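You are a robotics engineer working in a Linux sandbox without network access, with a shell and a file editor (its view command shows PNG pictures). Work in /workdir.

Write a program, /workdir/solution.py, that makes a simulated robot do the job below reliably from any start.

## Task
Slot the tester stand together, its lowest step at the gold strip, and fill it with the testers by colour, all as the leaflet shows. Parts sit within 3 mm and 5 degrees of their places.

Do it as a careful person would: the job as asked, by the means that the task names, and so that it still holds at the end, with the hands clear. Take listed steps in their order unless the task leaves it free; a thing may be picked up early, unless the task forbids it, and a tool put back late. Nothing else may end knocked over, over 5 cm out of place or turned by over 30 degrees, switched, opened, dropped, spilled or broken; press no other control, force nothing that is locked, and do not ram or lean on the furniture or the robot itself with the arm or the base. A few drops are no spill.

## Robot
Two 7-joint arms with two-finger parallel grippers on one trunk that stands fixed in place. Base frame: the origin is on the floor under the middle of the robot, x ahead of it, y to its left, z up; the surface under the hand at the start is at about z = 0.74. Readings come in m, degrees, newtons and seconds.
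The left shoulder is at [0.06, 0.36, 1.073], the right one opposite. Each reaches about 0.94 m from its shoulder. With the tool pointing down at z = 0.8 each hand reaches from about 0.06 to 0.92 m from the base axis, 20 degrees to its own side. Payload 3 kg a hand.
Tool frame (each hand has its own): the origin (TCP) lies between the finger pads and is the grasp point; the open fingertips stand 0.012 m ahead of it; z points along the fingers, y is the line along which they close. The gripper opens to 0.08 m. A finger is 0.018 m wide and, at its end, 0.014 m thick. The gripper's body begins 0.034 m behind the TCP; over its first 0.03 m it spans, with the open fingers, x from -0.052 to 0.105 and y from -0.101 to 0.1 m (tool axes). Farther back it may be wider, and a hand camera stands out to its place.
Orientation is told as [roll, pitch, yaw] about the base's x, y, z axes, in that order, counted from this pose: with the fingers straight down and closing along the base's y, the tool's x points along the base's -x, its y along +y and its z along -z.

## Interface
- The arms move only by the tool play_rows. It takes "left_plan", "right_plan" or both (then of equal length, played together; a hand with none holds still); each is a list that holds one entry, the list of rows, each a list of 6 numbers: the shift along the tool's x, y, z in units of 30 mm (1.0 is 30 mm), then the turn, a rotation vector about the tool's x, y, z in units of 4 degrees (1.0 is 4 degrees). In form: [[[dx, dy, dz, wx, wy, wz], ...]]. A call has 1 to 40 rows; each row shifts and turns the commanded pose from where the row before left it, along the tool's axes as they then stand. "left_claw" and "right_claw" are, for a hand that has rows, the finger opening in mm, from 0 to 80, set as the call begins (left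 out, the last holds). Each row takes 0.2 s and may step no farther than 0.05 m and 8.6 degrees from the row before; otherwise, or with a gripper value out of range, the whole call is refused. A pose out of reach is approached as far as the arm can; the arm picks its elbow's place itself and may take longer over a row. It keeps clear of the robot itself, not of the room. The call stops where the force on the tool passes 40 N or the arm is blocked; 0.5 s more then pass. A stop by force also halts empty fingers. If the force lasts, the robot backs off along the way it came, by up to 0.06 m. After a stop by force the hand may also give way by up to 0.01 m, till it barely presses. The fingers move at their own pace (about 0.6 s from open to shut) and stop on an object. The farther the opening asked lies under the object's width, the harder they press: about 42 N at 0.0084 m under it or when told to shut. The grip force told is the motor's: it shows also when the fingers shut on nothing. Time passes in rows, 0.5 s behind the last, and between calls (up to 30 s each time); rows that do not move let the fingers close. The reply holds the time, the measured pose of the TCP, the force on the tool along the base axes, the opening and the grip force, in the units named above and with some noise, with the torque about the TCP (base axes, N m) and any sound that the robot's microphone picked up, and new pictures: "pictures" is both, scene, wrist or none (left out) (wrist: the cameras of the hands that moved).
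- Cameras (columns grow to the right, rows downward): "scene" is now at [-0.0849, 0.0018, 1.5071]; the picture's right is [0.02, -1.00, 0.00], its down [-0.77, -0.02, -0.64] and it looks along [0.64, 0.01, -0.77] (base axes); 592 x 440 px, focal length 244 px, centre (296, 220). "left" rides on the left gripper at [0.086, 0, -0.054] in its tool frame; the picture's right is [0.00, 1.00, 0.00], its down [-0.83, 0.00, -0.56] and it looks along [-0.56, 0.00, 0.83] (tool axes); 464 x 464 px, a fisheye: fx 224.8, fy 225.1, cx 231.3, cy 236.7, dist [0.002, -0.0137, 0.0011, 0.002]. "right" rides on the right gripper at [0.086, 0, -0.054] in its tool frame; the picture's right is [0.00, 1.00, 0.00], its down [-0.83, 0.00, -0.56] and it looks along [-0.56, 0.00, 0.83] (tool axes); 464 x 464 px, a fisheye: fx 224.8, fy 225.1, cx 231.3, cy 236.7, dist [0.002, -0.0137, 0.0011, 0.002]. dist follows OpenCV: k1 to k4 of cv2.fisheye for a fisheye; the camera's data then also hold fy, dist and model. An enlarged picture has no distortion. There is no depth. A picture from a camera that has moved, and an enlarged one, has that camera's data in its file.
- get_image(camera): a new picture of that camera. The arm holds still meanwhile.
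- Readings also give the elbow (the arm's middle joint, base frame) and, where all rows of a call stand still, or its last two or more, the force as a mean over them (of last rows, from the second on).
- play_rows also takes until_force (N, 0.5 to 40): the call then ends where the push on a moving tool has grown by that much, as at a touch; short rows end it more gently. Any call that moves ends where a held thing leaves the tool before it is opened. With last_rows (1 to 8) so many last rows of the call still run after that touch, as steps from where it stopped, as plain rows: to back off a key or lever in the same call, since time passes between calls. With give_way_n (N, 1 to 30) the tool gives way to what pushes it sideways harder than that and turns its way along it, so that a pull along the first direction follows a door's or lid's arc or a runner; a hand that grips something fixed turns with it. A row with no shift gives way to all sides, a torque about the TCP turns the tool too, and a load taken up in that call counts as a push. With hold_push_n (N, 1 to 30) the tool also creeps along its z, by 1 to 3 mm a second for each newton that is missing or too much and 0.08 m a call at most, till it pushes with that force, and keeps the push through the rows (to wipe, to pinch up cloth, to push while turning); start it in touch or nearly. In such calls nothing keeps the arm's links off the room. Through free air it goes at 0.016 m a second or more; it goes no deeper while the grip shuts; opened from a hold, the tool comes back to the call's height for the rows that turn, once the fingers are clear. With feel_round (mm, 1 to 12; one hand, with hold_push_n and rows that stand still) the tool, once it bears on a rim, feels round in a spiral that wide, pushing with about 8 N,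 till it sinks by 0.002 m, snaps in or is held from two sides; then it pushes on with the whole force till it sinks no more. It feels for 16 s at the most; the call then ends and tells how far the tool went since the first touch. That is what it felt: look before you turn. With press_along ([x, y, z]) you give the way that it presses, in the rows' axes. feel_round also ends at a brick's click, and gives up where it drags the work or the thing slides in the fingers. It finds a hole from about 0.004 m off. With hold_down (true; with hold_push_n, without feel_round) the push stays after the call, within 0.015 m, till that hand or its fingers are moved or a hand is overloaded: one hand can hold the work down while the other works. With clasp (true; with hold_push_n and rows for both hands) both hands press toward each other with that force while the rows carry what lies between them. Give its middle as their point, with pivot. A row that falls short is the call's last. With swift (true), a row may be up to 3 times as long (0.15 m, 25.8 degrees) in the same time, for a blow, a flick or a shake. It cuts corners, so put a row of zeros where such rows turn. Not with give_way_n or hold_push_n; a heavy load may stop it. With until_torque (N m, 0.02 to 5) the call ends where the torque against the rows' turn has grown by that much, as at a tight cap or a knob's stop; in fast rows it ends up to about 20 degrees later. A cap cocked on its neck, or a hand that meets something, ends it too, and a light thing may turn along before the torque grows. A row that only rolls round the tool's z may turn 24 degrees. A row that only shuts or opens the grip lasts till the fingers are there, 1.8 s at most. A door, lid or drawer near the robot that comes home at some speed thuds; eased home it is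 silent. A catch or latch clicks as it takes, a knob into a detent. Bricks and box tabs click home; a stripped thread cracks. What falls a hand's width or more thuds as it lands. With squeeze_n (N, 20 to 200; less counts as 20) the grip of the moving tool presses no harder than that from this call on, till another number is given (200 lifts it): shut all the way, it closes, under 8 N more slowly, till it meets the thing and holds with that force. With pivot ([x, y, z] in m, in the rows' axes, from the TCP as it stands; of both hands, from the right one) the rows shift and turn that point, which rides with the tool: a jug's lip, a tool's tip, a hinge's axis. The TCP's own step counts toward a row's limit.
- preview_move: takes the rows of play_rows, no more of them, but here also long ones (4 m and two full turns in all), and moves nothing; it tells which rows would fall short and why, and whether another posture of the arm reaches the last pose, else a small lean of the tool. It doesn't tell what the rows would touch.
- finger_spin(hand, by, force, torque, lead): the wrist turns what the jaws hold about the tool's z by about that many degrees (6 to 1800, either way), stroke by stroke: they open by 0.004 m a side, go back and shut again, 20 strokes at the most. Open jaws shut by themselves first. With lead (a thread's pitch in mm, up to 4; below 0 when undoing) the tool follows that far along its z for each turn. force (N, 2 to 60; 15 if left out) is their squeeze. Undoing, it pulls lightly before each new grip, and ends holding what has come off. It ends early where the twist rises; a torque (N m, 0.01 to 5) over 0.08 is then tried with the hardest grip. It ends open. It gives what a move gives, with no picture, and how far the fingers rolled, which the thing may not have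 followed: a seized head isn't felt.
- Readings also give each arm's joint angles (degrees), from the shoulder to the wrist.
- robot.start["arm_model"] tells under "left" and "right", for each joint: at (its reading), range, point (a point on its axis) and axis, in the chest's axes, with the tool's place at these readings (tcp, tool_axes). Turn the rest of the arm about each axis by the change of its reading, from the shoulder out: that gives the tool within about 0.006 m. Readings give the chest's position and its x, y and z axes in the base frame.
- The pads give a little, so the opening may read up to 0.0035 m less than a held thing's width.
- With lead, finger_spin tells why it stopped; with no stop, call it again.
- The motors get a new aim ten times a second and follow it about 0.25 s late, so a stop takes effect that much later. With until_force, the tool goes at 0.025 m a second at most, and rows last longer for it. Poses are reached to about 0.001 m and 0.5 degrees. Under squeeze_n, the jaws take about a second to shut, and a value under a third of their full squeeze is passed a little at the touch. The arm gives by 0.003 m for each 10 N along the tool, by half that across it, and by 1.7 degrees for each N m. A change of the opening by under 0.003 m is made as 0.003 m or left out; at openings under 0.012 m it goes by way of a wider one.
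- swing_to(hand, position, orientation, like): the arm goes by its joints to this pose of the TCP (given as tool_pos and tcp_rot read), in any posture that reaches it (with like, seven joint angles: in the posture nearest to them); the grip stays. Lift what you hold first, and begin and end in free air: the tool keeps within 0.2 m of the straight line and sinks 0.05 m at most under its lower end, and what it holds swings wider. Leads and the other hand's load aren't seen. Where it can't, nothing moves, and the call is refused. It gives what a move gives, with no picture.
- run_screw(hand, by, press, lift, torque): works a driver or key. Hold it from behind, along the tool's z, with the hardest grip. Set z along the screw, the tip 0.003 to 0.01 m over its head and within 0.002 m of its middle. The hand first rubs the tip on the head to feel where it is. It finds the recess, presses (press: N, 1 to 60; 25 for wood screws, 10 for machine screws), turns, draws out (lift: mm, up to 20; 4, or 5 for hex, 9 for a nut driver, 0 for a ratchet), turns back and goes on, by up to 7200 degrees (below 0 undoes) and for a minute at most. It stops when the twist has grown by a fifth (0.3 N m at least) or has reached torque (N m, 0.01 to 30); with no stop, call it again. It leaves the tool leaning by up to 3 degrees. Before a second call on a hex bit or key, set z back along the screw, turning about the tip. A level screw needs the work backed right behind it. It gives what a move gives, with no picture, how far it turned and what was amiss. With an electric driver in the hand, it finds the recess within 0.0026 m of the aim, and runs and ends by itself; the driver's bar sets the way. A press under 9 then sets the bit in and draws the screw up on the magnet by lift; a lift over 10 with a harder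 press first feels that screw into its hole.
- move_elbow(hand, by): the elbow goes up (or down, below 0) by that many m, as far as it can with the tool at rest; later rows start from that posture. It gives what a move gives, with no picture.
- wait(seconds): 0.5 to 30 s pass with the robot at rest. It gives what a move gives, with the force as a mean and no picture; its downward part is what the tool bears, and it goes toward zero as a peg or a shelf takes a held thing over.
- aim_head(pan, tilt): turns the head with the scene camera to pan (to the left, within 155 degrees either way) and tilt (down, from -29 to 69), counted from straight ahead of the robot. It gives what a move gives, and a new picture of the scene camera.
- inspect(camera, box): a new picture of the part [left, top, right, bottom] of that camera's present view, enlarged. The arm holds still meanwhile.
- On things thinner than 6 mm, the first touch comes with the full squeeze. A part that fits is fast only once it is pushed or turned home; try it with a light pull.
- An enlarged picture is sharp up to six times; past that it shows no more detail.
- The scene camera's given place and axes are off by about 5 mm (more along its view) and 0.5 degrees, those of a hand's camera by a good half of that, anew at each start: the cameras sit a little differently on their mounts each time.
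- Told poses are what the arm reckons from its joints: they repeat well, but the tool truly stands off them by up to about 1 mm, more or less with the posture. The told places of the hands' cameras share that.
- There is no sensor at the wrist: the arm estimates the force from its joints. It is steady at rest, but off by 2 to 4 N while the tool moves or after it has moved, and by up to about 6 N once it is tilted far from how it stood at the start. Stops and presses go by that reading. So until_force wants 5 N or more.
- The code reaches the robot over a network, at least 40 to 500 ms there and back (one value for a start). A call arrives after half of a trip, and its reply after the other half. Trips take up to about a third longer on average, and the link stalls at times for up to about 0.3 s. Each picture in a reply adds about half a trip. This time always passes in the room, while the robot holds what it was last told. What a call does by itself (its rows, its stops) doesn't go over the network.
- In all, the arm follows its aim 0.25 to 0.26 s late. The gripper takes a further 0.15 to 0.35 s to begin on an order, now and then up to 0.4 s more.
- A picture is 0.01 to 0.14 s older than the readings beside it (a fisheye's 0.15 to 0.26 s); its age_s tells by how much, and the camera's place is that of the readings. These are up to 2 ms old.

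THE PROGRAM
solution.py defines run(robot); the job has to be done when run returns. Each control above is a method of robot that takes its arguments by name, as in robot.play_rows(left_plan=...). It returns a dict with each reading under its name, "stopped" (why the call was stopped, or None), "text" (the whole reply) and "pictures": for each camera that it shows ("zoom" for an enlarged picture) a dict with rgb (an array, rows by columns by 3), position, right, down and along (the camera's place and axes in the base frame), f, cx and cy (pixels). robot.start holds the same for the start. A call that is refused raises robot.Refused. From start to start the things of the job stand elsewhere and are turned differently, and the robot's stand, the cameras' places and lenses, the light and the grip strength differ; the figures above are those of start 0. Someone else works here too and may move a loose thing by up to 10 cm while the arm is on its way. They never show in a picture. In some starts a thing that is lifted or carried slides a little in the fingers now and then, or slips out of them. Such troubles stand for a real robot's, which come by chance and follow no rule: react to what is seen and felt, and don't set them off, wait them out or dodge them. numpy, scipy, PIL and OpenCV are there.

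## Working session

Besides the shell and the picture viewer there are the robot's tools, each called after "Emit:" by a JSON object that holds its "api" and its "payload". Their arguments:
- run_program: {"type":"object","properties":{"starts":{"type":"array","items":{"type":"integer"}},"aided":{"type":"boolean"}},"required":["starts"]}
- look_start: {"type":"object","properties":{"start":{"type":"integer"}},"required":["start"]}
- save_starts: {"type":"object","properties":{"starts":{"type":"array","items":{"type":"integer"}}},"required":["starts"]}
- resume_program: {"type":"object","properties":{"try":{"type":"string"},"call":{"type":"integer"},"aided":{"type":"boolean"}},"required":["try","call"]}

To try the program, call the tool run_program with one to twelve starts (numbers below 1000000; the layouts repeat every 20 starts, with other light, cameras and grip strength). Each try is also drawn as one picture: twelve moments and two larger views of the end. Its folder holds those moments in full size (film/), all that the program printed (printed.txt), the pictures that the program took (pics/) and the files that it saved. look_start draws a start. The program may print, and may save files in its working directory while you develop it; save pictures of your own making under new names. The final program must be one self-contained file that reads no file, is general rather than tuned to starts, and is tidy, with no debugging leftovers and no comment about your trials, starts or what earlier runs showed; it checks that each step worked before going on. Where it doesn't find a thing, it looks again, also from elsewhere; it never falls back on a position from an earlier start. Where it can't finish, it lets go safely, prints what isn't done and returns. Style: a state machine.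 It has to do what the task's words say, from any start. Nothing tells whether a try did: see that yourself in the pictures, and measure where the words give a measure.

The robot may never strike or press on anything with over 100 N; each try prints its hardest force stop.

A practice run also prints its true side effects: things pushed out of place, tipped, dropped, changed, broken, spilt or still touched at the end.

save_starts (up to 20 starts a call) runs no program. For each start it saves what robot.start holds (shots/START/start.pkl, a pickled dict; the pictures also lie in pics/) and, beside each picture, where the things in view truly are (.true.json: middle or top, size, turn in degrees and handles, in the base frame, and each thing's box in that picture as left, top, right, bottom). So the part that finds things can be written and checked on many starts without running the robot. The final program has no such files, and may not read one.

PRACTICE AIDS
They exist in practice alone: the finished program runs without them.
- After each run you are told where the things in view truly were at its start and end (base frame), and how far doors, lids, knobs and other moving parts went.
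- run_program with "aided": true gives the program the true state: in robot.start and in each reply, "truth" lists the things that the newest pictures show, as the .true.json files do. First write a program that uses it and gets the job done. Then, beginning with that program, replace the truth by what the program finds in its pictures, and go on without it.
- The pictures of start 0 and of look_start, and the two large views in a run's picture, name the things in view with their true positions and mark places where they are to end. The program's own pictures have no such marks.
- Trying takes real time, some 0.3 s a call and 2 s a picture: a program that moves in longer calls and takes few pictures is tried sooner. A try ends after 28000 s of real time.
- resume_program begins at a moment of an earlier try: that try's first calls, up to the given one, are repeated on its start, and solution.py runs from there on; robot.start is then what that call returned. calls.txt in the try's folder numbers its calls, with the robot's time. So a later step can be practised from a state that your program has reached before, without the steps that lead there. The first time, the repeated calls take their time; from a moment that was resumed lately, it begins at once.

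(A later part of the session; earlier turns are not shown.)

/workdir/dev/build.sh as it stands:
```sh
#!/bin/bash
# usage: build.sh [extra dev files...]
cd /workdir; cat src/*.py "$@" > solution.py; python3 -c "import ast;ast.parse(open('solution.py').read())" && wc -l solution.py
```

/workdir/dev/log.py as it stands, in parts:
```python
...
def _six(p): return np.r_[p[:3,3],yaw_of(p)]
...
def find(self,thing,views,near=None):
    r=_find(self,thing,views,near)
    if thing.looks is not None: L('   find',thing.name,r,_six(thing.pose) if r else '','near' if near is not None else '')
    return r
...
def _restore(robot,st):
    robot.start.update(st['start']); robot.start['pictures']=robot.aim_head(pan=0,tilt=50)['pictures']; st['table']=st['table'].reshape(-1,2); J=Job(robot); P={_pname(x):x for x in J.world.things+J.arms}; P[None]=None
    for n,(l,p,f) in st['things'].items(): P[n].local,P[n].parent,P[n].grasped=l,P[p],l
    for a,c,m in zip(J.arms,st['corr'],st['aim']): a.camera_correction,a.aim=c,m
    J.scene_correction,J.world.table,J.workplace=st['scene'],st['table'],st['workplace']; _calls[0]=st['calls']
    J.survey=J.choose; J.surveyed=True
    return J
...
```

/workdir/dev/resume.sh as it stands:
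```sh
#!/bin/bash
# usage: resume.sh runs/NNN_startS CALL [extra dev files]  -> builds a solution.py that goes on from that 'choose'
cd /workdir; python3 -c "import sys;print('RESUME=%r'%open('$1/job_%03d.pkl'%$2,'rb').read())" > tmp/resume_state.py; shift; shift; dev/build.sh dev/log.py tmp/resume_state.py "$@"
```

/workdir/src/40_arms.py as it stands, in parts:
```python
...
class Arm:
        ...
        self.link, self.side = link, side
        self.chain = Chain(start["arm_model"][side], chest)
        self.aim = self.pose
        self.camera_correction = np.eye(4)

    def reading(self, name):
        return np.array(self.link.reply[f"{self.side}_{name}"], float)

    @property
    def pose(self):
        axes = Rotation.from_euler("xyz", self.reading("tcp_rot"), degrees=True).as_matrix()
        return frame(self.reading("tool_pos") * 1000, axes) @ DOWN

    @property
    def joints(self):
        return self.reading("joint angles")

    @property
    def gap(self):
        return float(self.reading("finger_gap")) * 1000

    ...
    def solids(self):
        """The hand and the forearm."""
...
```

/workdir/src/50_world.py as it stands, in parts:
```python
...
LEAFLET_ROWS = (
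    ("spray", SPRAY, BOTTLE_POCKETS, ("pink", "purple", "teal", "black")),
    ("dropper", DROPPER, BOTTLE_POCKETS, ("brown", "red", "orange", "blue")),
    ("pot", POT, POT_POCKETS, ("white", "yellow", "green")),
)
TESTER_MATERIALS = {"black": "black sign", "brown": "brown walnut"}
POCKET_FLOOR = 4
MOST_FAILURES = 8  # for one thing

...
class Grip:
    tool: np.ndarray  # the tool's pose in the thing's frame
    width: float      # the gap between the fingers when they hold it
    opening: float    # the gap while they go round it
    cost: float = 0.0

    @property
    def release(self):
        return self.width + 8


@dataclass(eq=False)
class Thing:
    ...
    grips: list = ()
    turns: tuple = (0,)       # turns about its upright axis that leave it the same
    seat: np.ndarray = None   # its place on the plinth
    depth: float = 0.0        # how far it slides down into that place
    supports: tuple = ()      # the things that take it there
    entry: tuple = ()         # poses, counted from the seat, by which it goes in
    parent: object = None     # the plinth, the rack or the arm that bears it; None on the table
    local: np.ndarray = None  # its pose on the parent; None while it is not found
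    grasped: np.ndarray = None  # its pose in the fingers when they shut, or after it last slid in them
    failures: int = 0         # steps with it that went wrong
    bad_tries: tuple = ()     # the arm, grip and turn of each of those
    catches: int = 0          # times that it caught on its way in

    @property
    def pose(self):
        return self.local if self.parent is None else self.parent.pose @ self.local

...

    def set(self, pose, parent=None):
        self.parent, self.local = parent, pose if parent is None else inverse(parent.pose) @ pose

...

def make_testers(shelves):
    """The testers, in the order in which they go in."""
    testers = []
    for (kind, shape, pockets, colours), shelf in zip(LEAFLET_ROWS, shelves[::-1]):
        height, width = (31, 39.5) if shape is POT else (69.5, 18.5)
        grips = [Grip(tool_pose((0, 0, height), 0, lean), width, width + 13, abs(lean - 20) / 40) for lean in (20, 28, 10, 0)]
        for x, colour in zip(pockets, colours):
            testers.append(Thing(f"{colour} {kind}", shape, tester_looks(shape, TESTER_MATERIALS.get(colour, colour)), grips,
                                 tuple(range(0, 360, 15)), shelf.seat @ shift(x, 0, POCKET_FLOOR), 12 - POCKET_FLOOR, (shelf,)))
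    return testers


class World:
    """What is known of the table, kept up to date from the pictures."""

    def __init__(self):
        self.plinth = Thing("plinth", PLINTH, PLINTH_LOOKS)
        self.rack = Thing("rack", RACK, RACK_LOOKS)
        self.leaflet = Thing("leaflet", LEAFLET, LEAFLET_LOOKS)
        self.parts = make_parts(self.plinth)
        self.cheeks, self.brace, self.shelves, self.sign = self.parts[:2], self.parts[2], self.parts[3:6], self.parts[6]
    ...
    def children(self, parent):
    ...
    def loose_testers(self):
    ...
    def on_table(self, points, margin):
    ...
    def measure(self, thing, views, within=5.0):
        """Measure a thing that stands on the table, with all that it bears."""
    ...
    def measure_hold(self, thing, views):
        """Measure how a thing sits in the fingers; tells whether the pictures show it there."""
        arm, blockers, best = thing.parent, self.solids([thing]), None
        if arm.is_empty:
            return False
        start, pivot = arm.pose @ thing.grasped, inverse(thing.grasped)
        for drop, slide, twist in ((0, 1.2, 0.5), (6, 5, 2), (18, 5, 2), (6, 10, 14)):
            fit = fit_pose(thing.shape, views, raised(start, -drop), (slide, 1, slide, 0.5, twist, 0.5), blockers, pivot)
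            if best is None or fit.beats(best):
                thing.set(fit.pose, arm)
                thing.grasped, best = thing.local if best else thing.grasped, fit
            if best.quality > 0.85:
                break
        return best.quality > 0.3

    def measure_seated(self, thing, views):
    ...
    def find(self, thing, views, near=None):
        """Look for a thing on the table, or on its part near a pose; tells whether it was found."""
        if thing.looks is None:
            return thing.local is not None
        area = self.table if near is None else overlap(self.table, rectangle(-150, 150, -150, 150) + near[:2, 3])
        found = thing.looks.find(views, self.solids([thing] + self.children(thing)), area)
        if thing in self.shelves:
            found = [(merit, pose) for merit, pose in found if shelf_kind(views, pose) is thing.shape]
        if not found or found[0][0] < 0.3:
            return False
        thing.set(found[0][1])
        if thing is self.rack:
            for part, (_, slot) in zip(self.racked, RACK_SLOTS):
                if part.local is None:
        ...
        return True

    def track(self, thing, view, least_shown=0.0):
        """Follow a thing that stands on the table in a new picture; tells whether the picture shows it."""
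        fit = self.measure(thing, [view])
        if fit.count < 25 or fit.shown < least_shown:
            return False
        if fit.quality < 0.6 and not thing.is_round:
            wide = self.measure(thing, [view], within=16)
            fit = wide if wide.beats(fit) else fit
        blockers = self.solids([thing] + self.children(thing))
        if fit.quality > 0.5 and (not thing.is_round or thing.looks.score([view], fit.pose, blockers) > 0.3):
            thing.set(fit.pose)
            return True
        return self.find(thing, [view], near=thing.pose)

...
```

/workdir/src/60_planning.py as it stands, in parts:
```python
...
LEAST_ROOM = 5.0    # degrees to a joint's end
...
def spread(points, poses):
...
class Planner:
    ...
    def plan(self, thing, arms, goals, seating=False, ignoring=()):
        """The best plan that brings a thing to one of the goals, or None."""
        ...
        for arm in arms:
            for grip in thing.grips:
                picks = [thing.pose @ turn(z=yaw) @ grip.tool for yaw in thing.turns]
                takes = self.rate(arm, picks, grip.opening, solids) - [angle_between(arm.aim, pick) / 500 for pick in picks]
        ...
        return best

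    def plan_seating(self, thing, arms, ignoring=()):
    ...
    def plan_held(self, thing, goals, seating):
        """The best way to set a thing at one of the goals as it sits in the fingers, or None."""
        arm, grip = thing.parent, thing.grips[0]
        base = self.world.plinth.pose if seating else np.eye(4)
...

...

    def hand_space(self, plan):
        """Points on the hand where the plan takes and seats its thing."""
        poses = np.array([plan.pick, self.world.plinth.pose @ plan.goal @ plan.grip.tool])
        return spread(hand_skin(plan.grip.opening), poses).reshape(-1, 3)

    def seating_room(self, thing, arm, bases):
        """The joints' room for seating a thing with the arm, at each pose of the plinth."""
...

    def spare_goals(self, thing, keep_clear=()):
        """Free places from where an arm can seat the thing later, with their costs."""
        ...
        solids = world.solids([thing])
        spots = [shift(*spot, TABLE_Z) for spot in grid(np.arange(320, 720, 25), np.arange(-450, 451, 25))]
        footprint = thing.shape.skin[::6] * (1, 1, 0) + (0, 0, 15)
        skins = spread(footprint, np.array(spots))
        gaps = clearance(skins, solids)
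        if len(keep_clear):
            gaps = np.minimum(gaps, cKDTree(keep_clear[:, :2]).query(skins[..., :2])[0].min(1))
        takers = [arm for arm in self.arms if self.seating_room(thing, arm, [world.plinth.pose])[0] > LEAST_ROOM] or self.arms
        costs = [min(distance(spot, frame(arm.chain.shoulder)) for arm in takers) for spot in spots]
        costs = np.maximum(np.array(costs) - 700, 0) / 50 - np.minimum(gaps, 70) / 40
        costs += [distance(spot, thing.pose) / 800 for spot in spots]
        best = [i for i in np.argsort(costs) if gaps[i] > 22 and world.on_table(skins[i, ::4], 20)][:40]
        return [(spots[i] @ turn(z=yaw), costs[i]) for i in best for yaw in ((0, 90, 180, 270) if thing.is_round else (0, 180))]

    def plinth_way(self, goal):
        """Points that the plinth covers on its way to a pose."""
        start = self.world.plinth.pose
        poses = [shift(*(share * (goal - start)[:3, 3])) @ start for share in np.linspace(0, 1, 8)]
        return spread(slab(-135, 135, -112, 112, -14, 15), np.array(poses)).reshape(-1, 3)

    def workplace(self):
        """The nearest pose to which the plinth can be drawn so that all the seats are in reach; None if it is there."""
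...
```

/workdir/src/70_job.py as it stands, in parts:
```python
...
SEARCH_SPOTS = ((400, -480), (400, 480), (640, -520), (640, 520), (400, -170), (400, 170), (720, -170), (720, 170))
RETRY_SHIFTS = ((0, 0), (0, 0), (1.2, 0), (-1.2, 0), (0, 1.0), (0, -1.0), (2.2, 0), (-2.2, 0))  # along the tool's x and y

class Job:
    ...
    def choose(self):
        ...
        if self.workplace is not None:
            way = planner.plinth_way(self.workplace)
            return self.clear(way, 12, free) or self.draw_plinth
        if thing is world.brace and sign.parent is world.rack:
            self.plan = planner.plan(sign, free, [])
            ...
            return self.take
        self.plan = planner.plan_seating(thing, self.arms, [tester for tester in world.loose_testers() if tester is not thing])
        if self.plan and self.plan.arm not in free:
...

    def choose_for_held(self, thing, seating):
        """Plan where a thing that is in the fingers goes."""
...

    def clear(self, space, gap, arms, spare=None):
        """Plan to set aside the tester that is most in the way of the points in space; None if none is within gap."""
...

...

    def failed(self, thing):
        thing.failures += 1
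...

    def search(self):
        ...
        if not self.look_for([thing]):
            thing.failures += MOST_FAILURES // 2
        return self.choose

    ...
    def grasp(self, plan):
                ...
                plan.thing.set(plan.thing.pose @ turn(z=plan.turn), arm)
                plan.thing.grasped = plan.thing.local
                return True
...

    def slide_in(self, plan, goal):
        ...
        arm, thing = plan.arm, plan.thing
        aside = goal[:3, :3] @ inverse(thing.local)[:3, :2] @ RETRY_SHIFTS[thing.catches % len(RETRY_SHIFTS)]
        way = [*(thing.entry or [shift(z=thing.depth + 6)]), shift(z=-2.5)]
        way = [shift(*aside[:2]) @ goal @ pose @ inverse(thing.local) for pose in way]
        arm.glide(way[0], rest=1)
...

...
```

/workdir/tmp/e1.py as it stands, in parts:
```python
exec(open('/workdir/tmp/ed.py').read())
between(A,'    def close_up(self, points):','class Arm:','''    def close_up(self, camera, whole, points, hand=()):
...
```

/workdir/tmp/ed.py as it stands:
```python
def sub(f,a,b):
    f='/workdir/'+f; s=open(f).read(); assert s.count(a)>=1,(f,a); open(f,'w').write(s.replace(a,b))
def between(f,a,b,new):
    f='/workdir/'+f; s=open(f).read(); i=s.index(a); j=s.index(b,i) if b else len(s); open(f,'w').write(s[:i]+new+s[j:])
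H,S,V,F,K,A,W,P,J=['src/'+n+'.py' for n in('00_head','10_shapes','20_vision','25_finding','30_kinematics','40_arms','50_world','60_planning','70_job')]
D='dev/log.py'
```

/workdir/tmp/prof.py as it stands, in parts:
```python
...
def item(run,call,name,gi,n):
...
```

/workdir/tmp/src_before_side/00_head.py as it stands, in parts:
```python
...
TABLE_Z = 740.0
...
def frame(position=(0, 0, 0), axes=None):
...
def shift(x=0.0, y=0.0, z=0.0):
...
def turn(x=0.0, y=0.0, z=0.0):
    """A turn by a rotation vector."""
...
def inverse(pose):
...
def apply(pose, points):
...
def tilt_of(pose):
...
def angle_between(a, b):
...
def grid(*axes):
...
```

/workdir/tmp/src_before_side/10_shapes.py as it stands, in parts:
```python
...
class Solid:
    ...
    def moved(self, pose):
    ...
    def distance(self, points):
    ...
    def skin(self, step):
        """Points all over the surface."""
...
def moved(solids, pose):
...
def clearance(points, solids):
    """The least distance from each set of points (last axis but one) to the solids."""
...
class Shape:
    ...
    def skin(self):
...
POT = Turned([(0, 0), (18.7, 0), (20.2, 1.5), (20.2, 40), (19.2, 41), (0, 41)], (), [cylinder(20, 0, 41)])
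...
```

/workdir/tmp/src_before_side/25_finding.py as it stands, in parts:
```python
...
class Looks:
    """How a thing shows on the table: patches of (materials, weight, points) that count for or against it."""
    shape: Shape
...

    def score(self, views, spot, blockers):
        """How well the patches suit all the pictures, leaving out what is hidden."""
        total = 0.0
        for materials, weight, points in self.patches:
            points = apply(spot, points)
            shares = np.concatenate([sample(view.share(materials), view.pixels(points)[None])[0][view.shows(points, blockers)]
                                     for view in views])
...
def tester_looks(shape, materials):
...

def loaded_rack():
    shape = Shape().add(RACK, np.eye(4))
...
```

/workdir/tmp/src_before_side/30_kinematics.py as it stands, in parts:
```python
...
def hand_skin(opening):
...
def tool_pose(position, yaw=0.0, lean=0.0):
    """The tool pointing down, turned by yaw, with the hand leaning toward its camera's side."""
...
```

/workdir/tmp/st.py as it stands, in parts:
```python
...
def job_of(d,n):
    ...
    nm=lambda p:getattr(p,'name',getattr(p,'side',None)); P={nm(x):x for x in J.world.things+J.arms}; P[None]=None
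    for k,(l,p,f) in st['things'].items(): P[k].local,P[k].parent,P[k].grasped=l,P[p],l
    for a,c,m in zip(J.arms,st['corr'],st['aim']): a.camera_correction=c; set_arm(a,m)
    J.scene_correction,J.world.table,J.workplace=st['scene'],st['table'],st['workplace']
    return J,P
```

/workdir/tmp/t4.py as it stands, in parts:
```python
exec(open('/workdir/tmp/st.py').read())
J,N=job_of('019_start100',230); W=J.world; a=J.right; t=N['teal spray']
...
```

View /workdir/tmp/m.jpg

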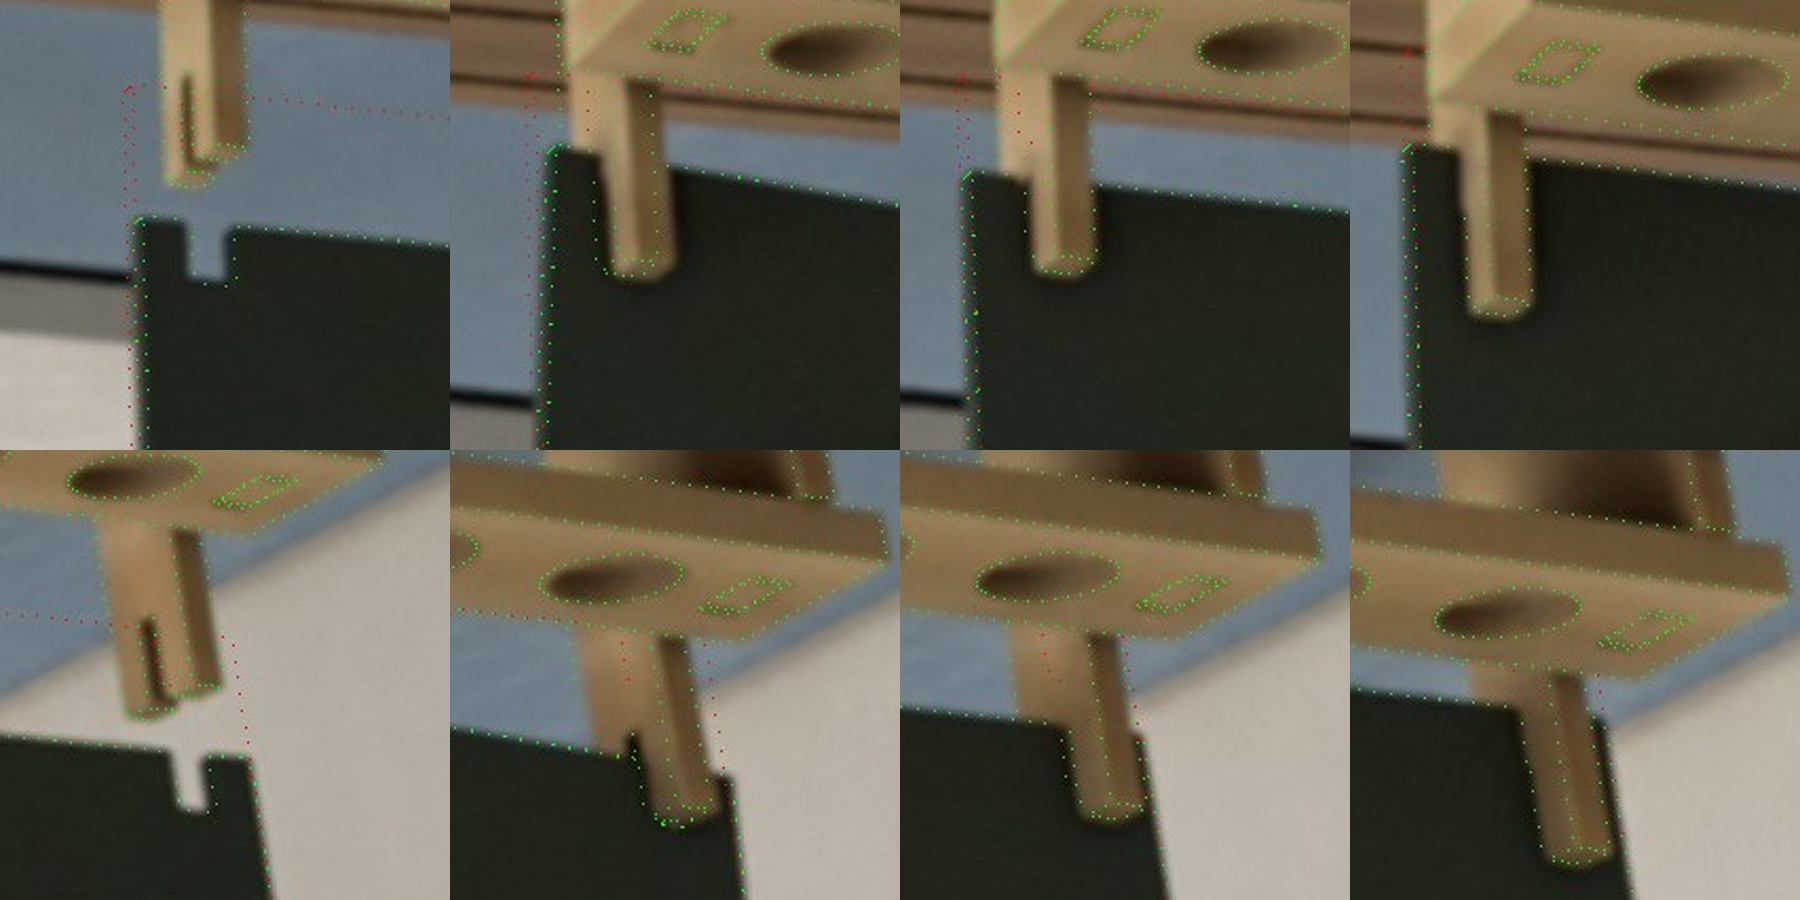

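```bash
cd /workdir; cat > tmp/e2.py <<'E'
exec(open('/workdir/tmp/ed.py').read())
# retry shifts along the thing
sub(J,'''RETRY_SHIFTS = ((0, 0), (0, 0), (1.2, 0), (-1.2, 0), (0, 1.0), (0, -1.0), (2.2, 0), (-2.2, 0))  # along the tool's x and y''',
'''RETRY_SHIFTS = ((0, 0), (0, 0), (1.2, 0), (-1.2, 0), (0, 1), (0, -1), (2.2, 0), (-2.2, 0))  # along a thing that caught, and across''')
sub(J,'''        aside = goal[:3, :3] @ inverse(thing.local)[:3, :2] @ RETRY_SHIFTS[thing.catches % len(RETRY_SHIFTS)]
''','''        aside = shift(*RETRY_SHIFTS[thing.catches % len(RETRY_SHIFTS)])
''')
sub(J,'way = [shift(*aside[:2]) @ goal @ pose @ inverse(thing.local) for pose in way]','way = [goal @ aside @ pose @ inverse(thing.local) for pose in way]')
sub(W,'MOST_FAILURES = 8 ','MOST_FAILURES = 12 ')
sub(J,'thing.failures += MOST_FAILURES // 2','thing.failures += MOST_FAILURES // 3')
sub(W,'''                thing.set(fit.pose, arm)
                thing.grasped, best = thing.local if best else thing.grasped, fit
            if best.quality > 0.85:
                break
        return best.quality > 0.3
''','''                best = fit
            if best.quality > 0.85:
                break
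        thing.set(best.pose, arm)
        if best.quality > 0.5 and (distance(best.pose, start) > 3 or angle_between(best.pose, start) > 1.5):
            thing.grasped = thing.local
        return best.quality > 0.3
''')
# lying testers
sub(F,'''    def score(self, views, spot, blockers):
        """How well the patches suit all the pictures, leaving out what is hidden."""
        total = 0.0
        for materials, weight, points in self.patches:
            points = apply(spot, points)
''','''    def score(self, views, spot, blockers):
        """How well the patches suit all the pictures, leaving out what is hidden."""
        total = 0.0
        for materials, weight, points in self.patches:
            points = apply(spot, points)
''')
sub(F,'''def loaded_rack():''','''def lying_looks(shape, materials):
    """A tester on its side, its top toward +x. A label may hide the colour of its lower half."""
    radius, half = shape.radius, shape.height / 2
    if shape is POT:
        top, body = grid([10, 14, 18], [-10, 0, 10], [radius]), grid([-16, -8], [-10, 0, 10], [radius])
    else:
        top, body = grid([31, 35, 39], [-2, 2], [radius]), grid([-39, 3], [-7, 0, 7], [radius])
    around = np.r_[grid([-half, 0, half], [-radius - 14, radius + 14], [radius]), grid([-half - 14, half + 14], [0], [radius])]
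    patches = [(materials, 0.6, top), (materials + " white" * (shape is POT), 0.6, body), (materials, -1, around)]
    return Looks(shape, shift(-half, 0, radius) @ turn(y=90), range(0, 360, 8), patches)


def loaded_rack():''')
sub(F,'''    """How a thing shows on the table: patches''','''    """How a thing shows on the table: patches''')
sub(W,'''    cost: float = 0.0

    @property
    def release(self):
        return self.width + 8
''','''    cost: float = 0.0
    lying: bool = False  # whether it is for a tester on its side

    @property
    def release(self):
        return self.width + (6 if self.lying else 8)
''')
sub(W,'''    grasped: np.ndarray = None''','''    fallen: Looks = None      # how a tester shows on its side
    grip: Grip = None         # how the fingers hold it
    grasped: np.ndarray = None''')
sub(W,'''    def set(self, pose, parent=None):''','''    @property
    def is_lying(self):
        return self.is_round and tilt_of(self.pose) > 45

    def set(self, pose, parent=None):''')
between(W,'def make_testers(shelves):','class World:','''def tester_grips(shape):
    """By the cap from above; on its side, aslant by the cap to stand it up, or across the body to lay it elsewhere."""
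    (height, width), slants = ((31, 39.5), (36, 48)) if shape is POT else ((69.5, 18.5), (45, 55))
    grips = [Grip(tool_pose((0, 0, height), 0, lean), width, width + 13, abs(lean - 20) / 40) for lean in (20, 28, 10, 0)]
    grips += [Grip(tool_pose((-3, 0, height + (3 if shape is POT else 1)), 0, lean), width, width + 13, 0, True) for lean in slants]
    body = 2 * shape.radius - 0.5
    return grips + [Grip(tool_pose((-3, 0, 0.35 * shape.height + 5), *lean), body, body + 13, 0, True) for lean in ((0, 90), (180, -90))]


def make_testers(shelves):
    """The testers, in the order in which they go in."""
    testers = []
    for (kind, shape, pockets, colours), shelf in zip(LEAFLET_ROWS, shelves[::-1]):
        for x, colour in zip(pockets, colours):
            materials = TESTER_MATERIALS.get(colour, colour)
            testers.append(Thing(f"{colour} {kind}", shape, tester_looks(shape, materials), tester_grips(shape),
                                 tuple(range(0, 360, 15)), shelf.seat @ shift(x, 0, POCKET_FLOOR), 12 - POCKET_FLOOR, (shelf,),
                                 fallen=lying_looks(shape, materials)))
    return testers


''')
sub(W,'''        found = thing.looks.find(views, self.solids([thing] + self.children(thing)), area)
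''','''        blockers = self.solids([thing] + self.children(thing))
        found = thing.looks.find(views, blockers, area)
        if thing.fallen and (not found or found[0][0] < 0.6):
            found += [(0.85 * merit, pose) for merit, pose in thing.fallen.find(views, blockers, area)]
''')
sub(W,'''        if not found or found[0][0] < 0.3:
            return False
        thing.set(found[0][1])
''','''        merit, pose = max(found, key=lambda item: item[0], default=(0, None))
        if merit < 0.3:
            return False
        thing.set(pose)
''')
sub(W,'''        fit = self.measure(thing, [view])
        if fit.count < 25 or fit.shown < least_shown:
            return False
''','''        fit = self.measure(thing, [view])
        if fit.count < 25 or fit.shown < least_shown:
            return False
        if thing.is_lying:
            return self.find(thing, [view], near=thing.pose)
''')
sub(P,'''            for grip in thing.grips:
                picks''','''            for grip in [grip for grip in thing.grips if grip.lying == thing.is_lying]:
                picks''')
sub(P,'arm, grip = thing.parent, thing.grips[0]','arm, grip = thing.parent, thing.grip')
sub(J,'plan.thing.grasped = plan.thing.local','plan.thing.grip, plan.thing.grasped = grip, plan.thing.local')
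between(P,'    def hand_space(self, plan):','    def seating_room','''    def hand_space(self, plan):
        """Points on the hand where the plan takes its thing, and where it seats it."""
        poses = [plan.pick] + ([self.world.plinth.pose @ plan.goal @ plan.grip.tool] if plan.seating else [])
        return spread(hand_skin(plan.grip.opening), np.array(poses)).reshape(-1, 3)

''')
between(P,'        spots = [shift(*spot, TABLE_Z)','    def plinth_way','''        spots = [shift(*spot, TABLE_Z) for spot in grid(np.arange(320, 720, 25), np.arange(-450, 451, 25))]
        footprint = thing.shape.skin[::6] * (1 + thing.is_lying, 1 + thing.is_lying, 0) + (0, 0, 15)
        skins = spread(footprint, np.array(spots))
        gaps = clearance(skins, solids)
        if len(keep_clear):
            gaps = np.minimum(gaps, cKDTree(keep_clear[:, :2]).query(skins[..., :2])[0].min(1))
        takers = [arm for arm in self.arms if self.seating_room(thing, arm, [world.plinth.pose])[0] > LEAST_ROOM] or self.arms
        costs = [min(distance(spot, frame(arm.chain.shoulder)) for arm in takers) for spot in spots]
        costs = np.maximum(np.array(costs) - 700, 0) / 50 - np.minimum(gaps, 70) / 40
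        costs += [distance(spot, thing.pose) / 800 for spot in spots]
        best = [i for i in np.argsort(costs) if gaps[i] > 22 and world.on_table(skins[i, ::4], 20)][:40]
        goals = [(spots[i] @ turn(z=yaw), costs[i]) for i in best for yaw in ((0, 90, 180, 270) if thing.is_round else (0, 180))]
        if thing.is_lying or thing.grip and thing.grip.lying:  # if it can't be stood up yet, its top is to face the robot
            goals += [(spots[i] @ turn(z=yaw) @ thing.fallen.rest, costs[i] + 3) for i in best for yaw in (150, 180, 210)]
        return goals

''')
between(J,'''        self.plan = planner.plan_seating(thing, self.arms, [tester''','    def choose_for_held','''        others = [tester for tester in world.loose_testers() if tester is not thing]
        self.plan = planner.plan_seating(thing, self.arms, others)
        if self.plan and self.plan.arm not in free:
            return self.hand_over
        if self.plan:
            return self.clear(planner.hand_space(self.plan), 30, others, free) or self.failed(thing)
        thing.failures += 1
        if not thing.is_round or max(planner.seating_room(thing, arm, [world.plinth.pose])[0] for arm in free) < LEAST_ROOM:
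            self.workplace = planner.workplace()
            return self.choose
        reach = planner.plan(thing, free, [], ignoring=others)
        return self.set_aside(thing, free) or reach and self.clear(planner.hand_space(reach), 30, others, free) or self.choose

''')
sub(J,'''            way = planner.plinth_way(self.workplace)
            return self.clear(way, 12, free) or self.draw_plinth
''','''            return self.clear(planner.plinth_way(self.workplace), 12, world.loose_testers(), free) or self.draw_plinth
''')
between(J,'    def clear(self, space','    def failed(','''    def clear(self, space, gap, testers, arms):
        """Plan to set aside a tester that is within gap of the points in space, the nearest first; None if none can be."""
        gaps = {tester: clearance(space, moved(tester.shape.solids, tester.pose)) for tester in testers}
        for tester in sorted(testers, key=gaps.get):
            if gaps[tester] < gap and self.set_aside(tester, arms, space):
                return self.take
        return None

    def set_aside(self, thing, arms, keep_clear=()):
        """Plan to put a tester elsewhere on the table: out of the way, or where an arm can take it; None if it can't be."""
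        self.plan = self.planner.plan(thing, arms, self.planner.spare_goals(thing, keep_clear))
        return self.take if self.plan else None

''')
sub(D,"P[n].local,P[n].parent,P[n].grasped=l,P[p],l","P[n].local,P[n].parent,P[n].grasped,P[n].grip=l,P[p],l,(P[n].grips or [None])[0]")
sub('tmp/st.py',"P[k].local,P[k].parent,P[k].grasped=l,P[p],l","P[k].local,P[k].parent,P[k].grasped,P[k].grip=l,P[p],l,(P[k].grips or [None])[0]")
sub('tmp/st.py',"st['scene'],st['table'],","st['scene'],st['table'].reshape(-1,2),")
sub(D,"_six(thing.pose) if r else '',","_six(thing.pose) if r else '','LYING' if r and thing.is_lying else '',")
E
python3 tmp/e2.py; dev/resume.sh runs/016_start85 265; grep -n "" runs/016_start85/log.txt | sed -n '/#26[0-9] /p' | cut -c1-200 | head -20
```

```text
1925 solution.py
643:488.0 #260     play_ r 3 {'right_claw': 31.5} [379.1 138.3 860.4] [  0.1 -19.9  14.8] F [ 1.5  0.1 -2. ] gap 31.5  
644:488.0 #260    LOOK right 260
645:488.0 #260       fit DROPPER pr 5.0 d [-0.5  2.4 -0.  -0.  -0.   0. ] q 0.90 184
646:488.0 #260       fit DROPPER pr 5.0 d [-1.4 -5.4 -0.  -0.   0.   0. ] q 0.66 62
647:488.0 #260       fit DROPPER pr 5 d [ 8.5 -7.4  0.  -0.   0.   0. ] q 0.66 62
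648:488.0 #260       fit DROPPER pr 5 d [ 0.2 -2.2 -0.   0.  -0.   0. ] q 0.24 152
649:488.0 #260       fit DROPPER pr 5 d [ 1.9  3.6 -0.  -0.  -0.  -0. ] q 0.06 184
650:488.0 #260    find blue dropper True [405.2 -55.6 740.    0. ] near
651:490.2 #261     play_ r 2  [379.1 141.6 845.3] [  0.  -19.9  14.8] F [ 0.7 -1.4  0.5] gap 31.5  
652:492.3 #262     play_ r 1 {'until_force': 10} [379.2 141.  810. ] [  0.1 -19.9  14.8] F [0.8 0.5 0.6] gap 31.5  
653:493.5 #263     play_ r 1 {'right_claw': 0.0} [379.1 141.  810.2] [  0.1 -19.9  14.9] F [0.9 0.5 0.8] gap 17.7  
654:494.8 #264     play_ r 3  [379.5 141.2 834.7] [  0.1 -19.9  14.9] F [ 0.9  1.  -2.5] gap 17.7  
655:494.8 #264 STATE put orange dropper right turn 15 grip [0] seating True
656:496.4 #265     play_ r 4  [379.3 140.9 980.2] [  0.1 -19.9  14.9] F [-0.9  0.4 -2.9] gap 0.0 STOP the held thing left the tool 
657:496.4 #265 STATE recover
658:496.4 #265 STATE choose
659:496.4 #265 STATE search
660:496.4 #265 STATE look_for 
661:498.8 #266     swing r 0  [ 555.8 -294.8 1071.4] [-9.2 -7.6  5.3] F [ 0.1  0.6 -0.8] gap 0.0  
662:501.8 #267     swing r 0  [ 360.2 -599.7 1129.5] [ 0.  -0.1  0.1] F [-0.6 -1.1 -1.7] gap 0.0  
```

```bash
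cd /workdir; python3 - <<'E'
exec(open('/workdir/tmp/ed.py').read())
sub(P,"        if thing.is_lying or thing.grip and thing.grip.lying:  # if it can't be stood up yet, its top is to face the robot","        if thing.fallen:  # one that can't be stood up yet is laid with its top toward the robot")
E
dev/resume.sh runs/016_start85 265
```

```text
1925 solution.py
```

Emit:
{"api": "resume_program", "payload": {"try": "016_start85", "call": 265}}

```text
start 85: the program ran to its end; ended at 743 s after 129 calls; force stops 0; side effects: none; picture: runs/021_start85/film.png
truly, at the start (base frame, m): stand plinth middle [0.597, 0.009, 0.753], turned -97.0 degrees; stepped cheek middle [0.617, -0.207, 0.82], turned 3.0 degrees; stepped cheek middle [0.619, -0.257, 0.82], turned 3.0 degrees; cross brace middle [0.621, -0.307, 0.766], turned 3.0 degrees; header sign middle [0.624, -0.357, 0.801], turned 3.0 degrees; tester pot middle [0.418, -0.169, 0.76], turned 30.0 degrees; tester pot middle [0.471, 0.387, 0.76], turned -69.0 degrees; tester pot middle [0.43, -0.333, 0.76], turned 40.0 degrees; pot shelf middle [0.58, 0.306, 0.746], turned -1.0 degrees; tester dropper middle [0.375, 0.309, 0.784], turned 77.0 degrees; tester dropper middle [0.374, -0.233, 0.784], turned 12.0 degrees; tester dropper middle [0.379, 0.141, 0.784], turned 161.0 degrees; tester dropper middle [0.405, -0.053, 0.784], turned -148.0 degrees; bottle shelf middle [0.586, 0.216, 0.746], turned -6.0 degrees; tester spray middle [0.329, 0.001, 0.784], turned -26.0 degrees; tester spray middle [0.328, -0.108, 0.784], turned 114.0 degrees
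truly, at the end (base frame, m): stand plinth middle [0.597, 0.009, 0.753], turned -97.0 degrees; stepped cheek middle [0.615, 0.116, 0.826], turned -7.0 degrees; stepped cheek middle [0.59, -0.099, 0.826], turned -7.0 degrees; cross brace middle [0.607, 0.008, 0.797], turned 84.0 degrees; header sign middle [0.689, -0.001, 0.92], turned 83.0 degrees; tester pot middle [0.537, 0.08, 0.81], turned -141.0 degrees; tester pot middle [0.53, 0.017, 0.81], turned 82.0 degrees; tester pot middle [0.523, -0.047, 0.81], turned -115.0 degrees; pot shelf middle [0.53, 0.017, 0.792], turned 83.0 degrees; tester dropper middle [0.596, 0.084, 0.866], turned 73.0 degrees; tester dropper middle [0.59, 0.035, 0.866], turned 17.0 degrees; tester dropper middle [0.584, -0.015, 0.866], turned -99.0 degrees; tester dropper middle [0.578, -0.065, 0.866], turned -127.0 degrees; bottle shelf middle [0.645, 0.003, 0.856], turned 83.0 degrees; tester spray middle [0.654, 0.077, 0.898], turned 147.0 degrees; tester spray middle [0.649, 0.028, 0.898], turned 149.0 degrees
The stand is built and filled.
```

```bash
cd /workdir; cut -c1-170 runs/021_start85/log.txt | head -75 | grep -v "swing"; ls runs/021_start85/*.jpg | head -8
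```

```text
496.4 #265 STATE choose
496.4 #265 STATE search
496.4 #265 STATE look_for 
504.9 #270    find orange dropper True [377.4 139.8 753.8 -71. ] LYING 
504.9 #270 STATE choose
504.9 #270 STATE set_aside orange dropper
504.9 #270 STATE take orange dropper right turn 0 grip [7] seating False
516.8 #273     play_ r 4 {'right_claw': 40.1} [388.5 104.9 860. ] [  0.    0.  108.9] F [0.5 0.7 1.7] gap 40.0  
516.8 #273    LOOK right 273
516.8 #273       fit DROPPER pr 5.0 d [2.2 0.4 0.  0.  0.  0. ] q 0.68 180 1.0
516.8 #273       fit DROPPER pr 5 d [-2.3  3.5  0.  -0.   0.   0. ] q 0.25 186 1.0
516.8 #273       fit DROPPER pr 5 d [-2.7  5.2  0.   0.  -0.  -0. ] q 0.27 184 1.0
516.8 #273       fit DROPPER pr 5 d [ 0.6 -1.8 -0.   0.  -0.   0.6] q 0.71 180 1.0
516.8 #273       fit DROPPER pr 5 d [-4.9 -2.4 -0.   0.   0.  -4. ] q 0.24 148 1.0
516.8 #273       fit DROPPER pr 5 d [ 3.3 -0.3 -0.   0.  -0.   0.7] q 0.21 182 1.0
516.8 #273    find orange dropper True [378.4 138.9 753.8 -71.4] LYING near
516.8 #273       fit DROPPER pr 5.0 d [-1.8  1.1 -0.   0.   0.   0. ] q 0.51 55 0.3
518.9 #274     play_ r 4  [389.9 104.  793.4] [  0.    0.  108.9] F [ 0.2 -0.6  1.6] gap 40.0  
521.8 #275     play_ r 1 {'until_force': 10} [389.5 104.4 756.6] [  0.    0.  108.9] F [0.6 0.  2.6] gap 40.0  
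523.0 #276     play_ r 1 {'right_claw': 0.0} [390.  104.6 756.5] [  0.    0.  108.5] F [-0.2  0.1  2.1] gap 26.2  
524.2 #277     play_ r 3  [390.5 104.6 781. ] [  0.    0.  108.5] F [ 0.4  0.  -3.6] gap 26.2  
524.2 #277 STATE lay_down
525.3 #278     play_ r 2  [389.4 104.5 831.9] [  0.    0.  108.6] F [-1.2 -0.4 -1.9] gap 26.2  
530.4 #280     play_ r 2  [376.9  70.6 831.6] [  0.2   0.  -29.9] F [-0.9  0.  -2.6] gap 26.2  
530.4 #280    LOOK right 280
530.4 #280       fit DROPPER pr 1.2 d [-1.  -0.2 -1.2  0.  -0.1  0.3] q 0.72 174 1.0
530.4 #280       fit DROPPER pr 5 d [-1.1 -0.2 -7.1  0.  -0.2  0.3] q 0.72 174 1.0
530.4 #280       fit DROPPER pr 5 d [-7.6 -0.3  7.4  0.  -1.1  0.3] q 0.27 182 1.0
530.4 #280       fit DROPPER pr 10 d [-1.1 -0.2 -7.2  0.  -0.2  0.3] q 0.72 174 1.0
532.0 #281     play_ r 3  [376.6  72.1 769.3] [  0.    0.  -29.9] F [-0.4 -0.7  1. ] gap 26.2  
533.5 #282     play_ r 1 {'until_force': 9} [376.6  71.9 756.7] [  0.    0.  -29.8] F [-0.4 -0.7  1.1] gap 26.2 STOP the force on the tool changed by as much as was asked
534.8 #283     play_ r 1 {'right_claw': 33.1} [376.6  71.8 756.6] [  0.    0.  -29.9] F [-0.7 -1.   0.7] gap 33.4  
536.0 #284     play_ r 3  [376.   71.5 811. ] [  0.    0.  -29.8] F [-0.2 -1.5 -1. ] gap 33.4  
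536.0 #284 STATE choose
536.0 #284 STATE take orange dropper right turn 0 grip [4] seating True
537.1 #285     play_ r 1  [375.8  71.5 836.8] [  0.1  -0.1 -29.8] F [-0.2  0.4 -1.8] gap 33.4  
542.1 #287     play_ r 3 {'right_claw': 31.5} [347.6  87.9 859.8] [  0.3  44.9 150. ] F [-1.9  0.4 -1.8] gap 33.4  
542.1 #287    LOOK right 287
542.1 #287       fit DROPPER pr 5.0 d [ 7.4  2.3  0.  -0.   0.  -0. ] q 0.49 144 1.0
542.1 #287       fit DROPPER pr 5 d [-4.   0.7 -0.   0.  -0.  -0. ] q 0.32 142 0.7
542.1 #287       fit DROPPER pr 5 d [ 2.7 -2.2 -0.   0.   0.   0. ] q 0.36 122 1.0
542.1 #287       fit DROPPER pr 5 d [-1.4 -0.2 -0.   0.   0.  -1.5] q 0.73 142 1.0
542.1 #287       fit DROPPER pr 5 d [ 7.3 10.5  0.  -0.   0.  -2.6] q 0.20 160 0.9
542.1 #287       fit DROPPER pr 5 d [ 5.3 -0.9 -0.   0.  -0.  -0.3] q 0.25 158 0.9
542.1 #287    find orange dropper True [406.1  52.2 753.8 150.5] LYING near
542.1 #287       fit DROPPER pr 5.0 d [-1.7  1.6 -0.  -0.  -0.   0. ] q 0.80 188 1.0
544.0 #288     play_ r 4  [344.9  87.3 792.9] [  0.3  45.  150.5] F [ 0.2  0.6 -0.2] gap 33.4  
546.1 #289     play_ r 1 {'until_force': 10} [344.9  87.  756.6] [  0.3  45.  150.5] F [-0.5  0.  -0.6] gap 33.4  
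547.3 #290     play_ r 1 {'right_claw': 0.0} [344.8  87.  756.7] [  0.3  45.  150.5] F [-0.5  0.  -0.4] gap 17.7  
548.6 #291     play_ r 3  [345.2  86.6 781.8] [  0.3  44.9 150.5] F [-0.3  0.7 -3. ] gap 17.7  
548.6 #291 STATE put orange dropper right turn 0 grip [4] seating True
550.6 #292     play_ r 6  [ 345.1   87.1 1006.9] [  0.4  44.9 150.5] F [ 0.4 -0.3 -4.6] gap 17.7  
556.4 #294     play_ r 24  [ 582.   -15.2 1006.8] [  0.2 -44.7  17.2] F [-0.6  1.4 -1.7] gap 17.7  
557.4 #295     play_ r 2  [ 581.7  -15.  1006.7] [  0.1 -44.7  17.3] F [-0.7  1.1 -1.9] gap 17.7  
557.4 #295    LOOK right 295
557.4 #295       fit group22 pr 5.0 d [ 0.8 -1.1  0.  -0.  -0.   0.1] q 0.78 820 0.5
557.4 #295       fit DROPPER pr 1.2 d [ 0.5  0.1  0.6  0.5  0.1 -0.5] q 0.73 128 0.9
557.4 #295       fit DROPPER pr 5 d [-3.7  0.1 -3.7  0.5  0.2 -0.5] q 0.73 128 0.9
557.4 #295       fit DROPPER pr 5 d [-2.4 -1.  -1.9 -0.1  1.4  0.1] q 0.33 140 1.0
557.4 #295       fit DROPPER pr 10 d [-3.8  0.1 -3.6  0.5  0.2 -0.5] q 0.73 128 0.9
557.4 #295       fit group1 pr 1.2 d [ 0.2 -0.1  0.5 -0.   0.  -0.1] q 0.88 264 0.7
559.5 #296     play_ r 4  [579.9 -15.4 936.1] [  1.4 -45.   16.4] F [ 1.3  0.6 -2. ] gap 17.7  
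561.0 #297     play_ r 1 {'until_force': 9} [579.2 -16.2 915.7] [  1.4 -44.9  16.4] F [ 1.5  0.6 -0.9] gap 17.7  
562.0 #298     play_ r 2  [579.3 -16.2 915.7] [  1.4 -44.9  16.4] F [ 1.6  0.6 -0.9] gap 17.7  
562.0 #298    LOOK right 298
562.0 #298       fit group22 pr 5.0 d [-0.1 -0.   0.  -0.  -0.   0.1] q 0.74 807 0.5
562.0 #298       fit DROPPER pr 1.2 d [ 0.3  0.3  1.   0.3 -0.1 -0.3] q 0.61 128 0.9
562.0 #298       fit DROPPER pr 5 d [-3.9  0.4 -3.3  0.3 -0.1 -0.3] q 0.60 128 0.9
runs/021_start85/ov_273.jpg
runs/021_start85/ov_280.jpg
runs/021_start85/ov_287.jpg
runs/021_start85/ov_295.jpg
runs/021_start85/ov_298.jpg
runs/021_start85/ov_302.jpg
runs/021_start85/ov_308.jpg
runs/021_start85/ov_315.jpg
```

```bash
cd /workdir; grep -E "REFUSED|swing" runs/021_start85/log.txt | head -12 | cut -c1-330; python3 dev/mont.py tmp/m.jpg 4 450 runs/021_start85/ov_{273,280,287,298}.jpg; sed -n 76,100p runs/021_start85/log.txt | cut -c1-150
```

```text
500.7 #266     swing r 0  [ 551.5 -325.  1048.6] [ 0.5  2.1 36.5] F [-0.1  0.9 -1.3] gap 0.0  
503.8 #267     swing r 0  [ 359.4 -600.2 1130. ] [ -0.2 -28.   72.1] F [ 1.   1.7 -1.5] gap 0.0  
513.0 #271     swing r 0  [ 546.1 -312.4 1026.1] [ 8.4 -9.6 86.4] F [-2.  -1.3 -0.4] gap 0.0  
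515.2 #272     swing r 0  [388.8 105.  909.9] [  0.1   0.1 108.8] F [ 0.5 -1.3  1.4] gap 0.0  
529.4 #279     swing r 0  [376.6  70.8 832.4] [  0.2   0.  -29.9] F [-1.   0.2 -2.6] gap 26.2  
540.9 #286     swing r 0  [347.5  88.  859.9] [  0.4  44.9 150.2] F [-1.9  0.3 -1.7] gap 33.4  
550.6 #293    REFUSED swing_to it found no way there; nothing moved
573.6 #304     swing r 0  [ 590.4 -517.7 1080.1] [-28.7   1.7  24.1] F [ 2.1 -1.1 -0.3] gap 24.6  
577.1 #305     swing r 0  [ 359.8 -600.5 1129.8] [ -0.1 -28.2  71.9] F [-0.4  0.  -1.9] gap 24.6  
580.0 #306     swing l 0  [ 558.6  345.9 1012.7] [13.7 -9.1 -3.1] F [-1.  -0.4 -1.2] gap 26.9  
582.3 #307     swing l 0  [402.8 -53.1 859.7] [  0.3 -20.  -15. ] F [ 0.1  1.2 -1.2] gap 26.9  
593.5 #314     swing l 0  [577.1 -64.5 940.1] [  0.3 -20.    5.3] F [-1.2 -0.8 -2.8] gap 17.9  
562.0 #298       fit DROPPER pr 5 d [ 0.1  0.4 -4.8  0.3 -2.2 -0.3] q 0.48 140 1.0
562.0 #298       fit DROPPER pr 10 d [-3.9  0.4 -3.3  0.3 -0.1 -0.3] q 0.60 128 0.9
562.0 #298       fit group1 pr 1.2 d [ 0.3  0.2  0.2 -0.   0.  -0.1] q 0.85 271 0.7
563.6 #299     play_ r 2  [579.6 -16.  907.9] [  1.4 -44.9  16.4] F [ 1.  -0.2  0. ] gap 17.7  
564.9 #300     play_ r 1 {'until_force': 9} [579.9 -15.8 893.8] [  0.6 -45.1  17. ] F [-0.2  0.1  5. ] gap 17.7  
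564.9 #300    SLIDE orange dropper r True end-home [-0.3  0.5  0.2] miss 0.2 fails 1
566.5 #301     play_ r 1 {'right_claw': 24.5} [579.8 -15.8 893.9] [  0.7 -45.1  17. ] F [-0.2  0.2 -0.5] gap 24.6  
566.5 #301 STATE check
568.2 #302     play_ r 5  [580.5 -16.2 945.9] [  0.7 -45.1  17. ] F [ 0.   0.7 -1.8] gap 24.6  
568.2 #302    LOOK right 302
568.2 #302       fit group22 pr 5.0 d [ 0.1 -0.7  0.  -0.  -0.  -0. ] q 0.79 801 0.5
568.2 #302       fit DROPPER pr 1.5 d [-1.8 -0.3  0.7  0.1  0.3 -0. ] q 0.63 148 0.8
568.2 #302       fit DROPPER pr 3 d [-3.6 -0.1 -3.3  0.2  1.5 -0. ] q 0.65 144 0.8
568.2 #302    SEATED orange dropper q 0.63 h 0.7
568.2 #302 STATE choose
568.2 #302 STATE take blue dropper left turn 345 grip [0] seating True
570.1 #303     play_ r 2  [580.6 -16.8 995.9] [  0.7 -45.   16.9] F [ 0.7  2.3 -3.6] gap 24.6  
573.6 #304     swing r 0  [ 590.4 -517.7 1080.1] [-28.7   1.7  24.1] F [ 2.1 -1.1 -0.3] gap 24.6  
577.1 #305     swing r 0  [ 359.8 -600.5 1129.8] [ -0.1 -28.2  71.9] F [-0.4  0.  -1.9] gap 24.6  
580.0 #306     swing l 0  [ 558.6  345.9 1012.7] [13.7 -9.1 -3.1] F [-1.  -0.4 -1.2] gap 26.9  
582.3 #307     swing l 0  [402.8 -53.1 859.7] [  0.3 -20.  -15. ] F [ 0.1  1.2 -1.2] gap 26.9  
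584.7 #308     play_ l 3 {'left_claw': 31.5} [402.9 -53.9 859.6] [  0.3 -20.  -15. ] F [ 0.4  1.3 -1.1] gap 32.0  
584.7 #308    LOOK left 308
584.7 #308       fit DROPPER pr 5.0 d [ 1.8  1.6 -0.   0.  -0.   0. ] q 0.66 184 1.0
584.7 #308       fit POT pr 5.0 d [-1.3 -1.7 -0.   0.  -0.   0. ] q 1.00 114 1.0
```

View /workdir/tmp/m.jpg

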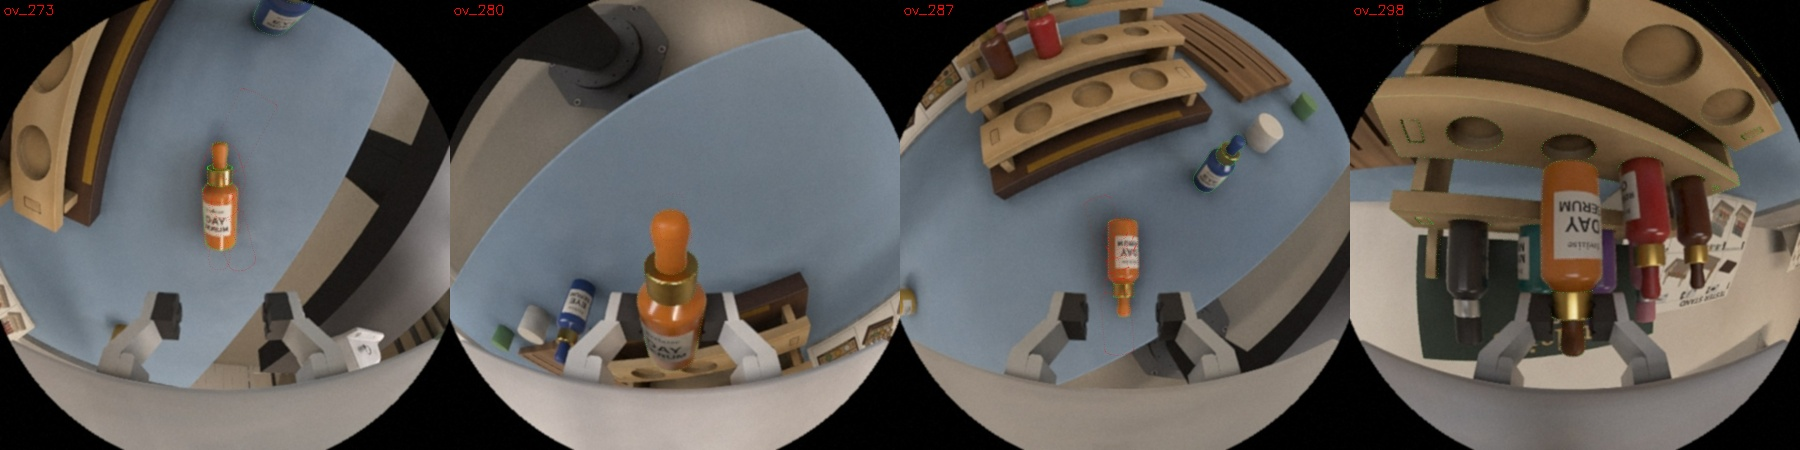

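```bash
cd /workdir; dev/build.sh dev/log.py
```

```text
1924 solution.py
```

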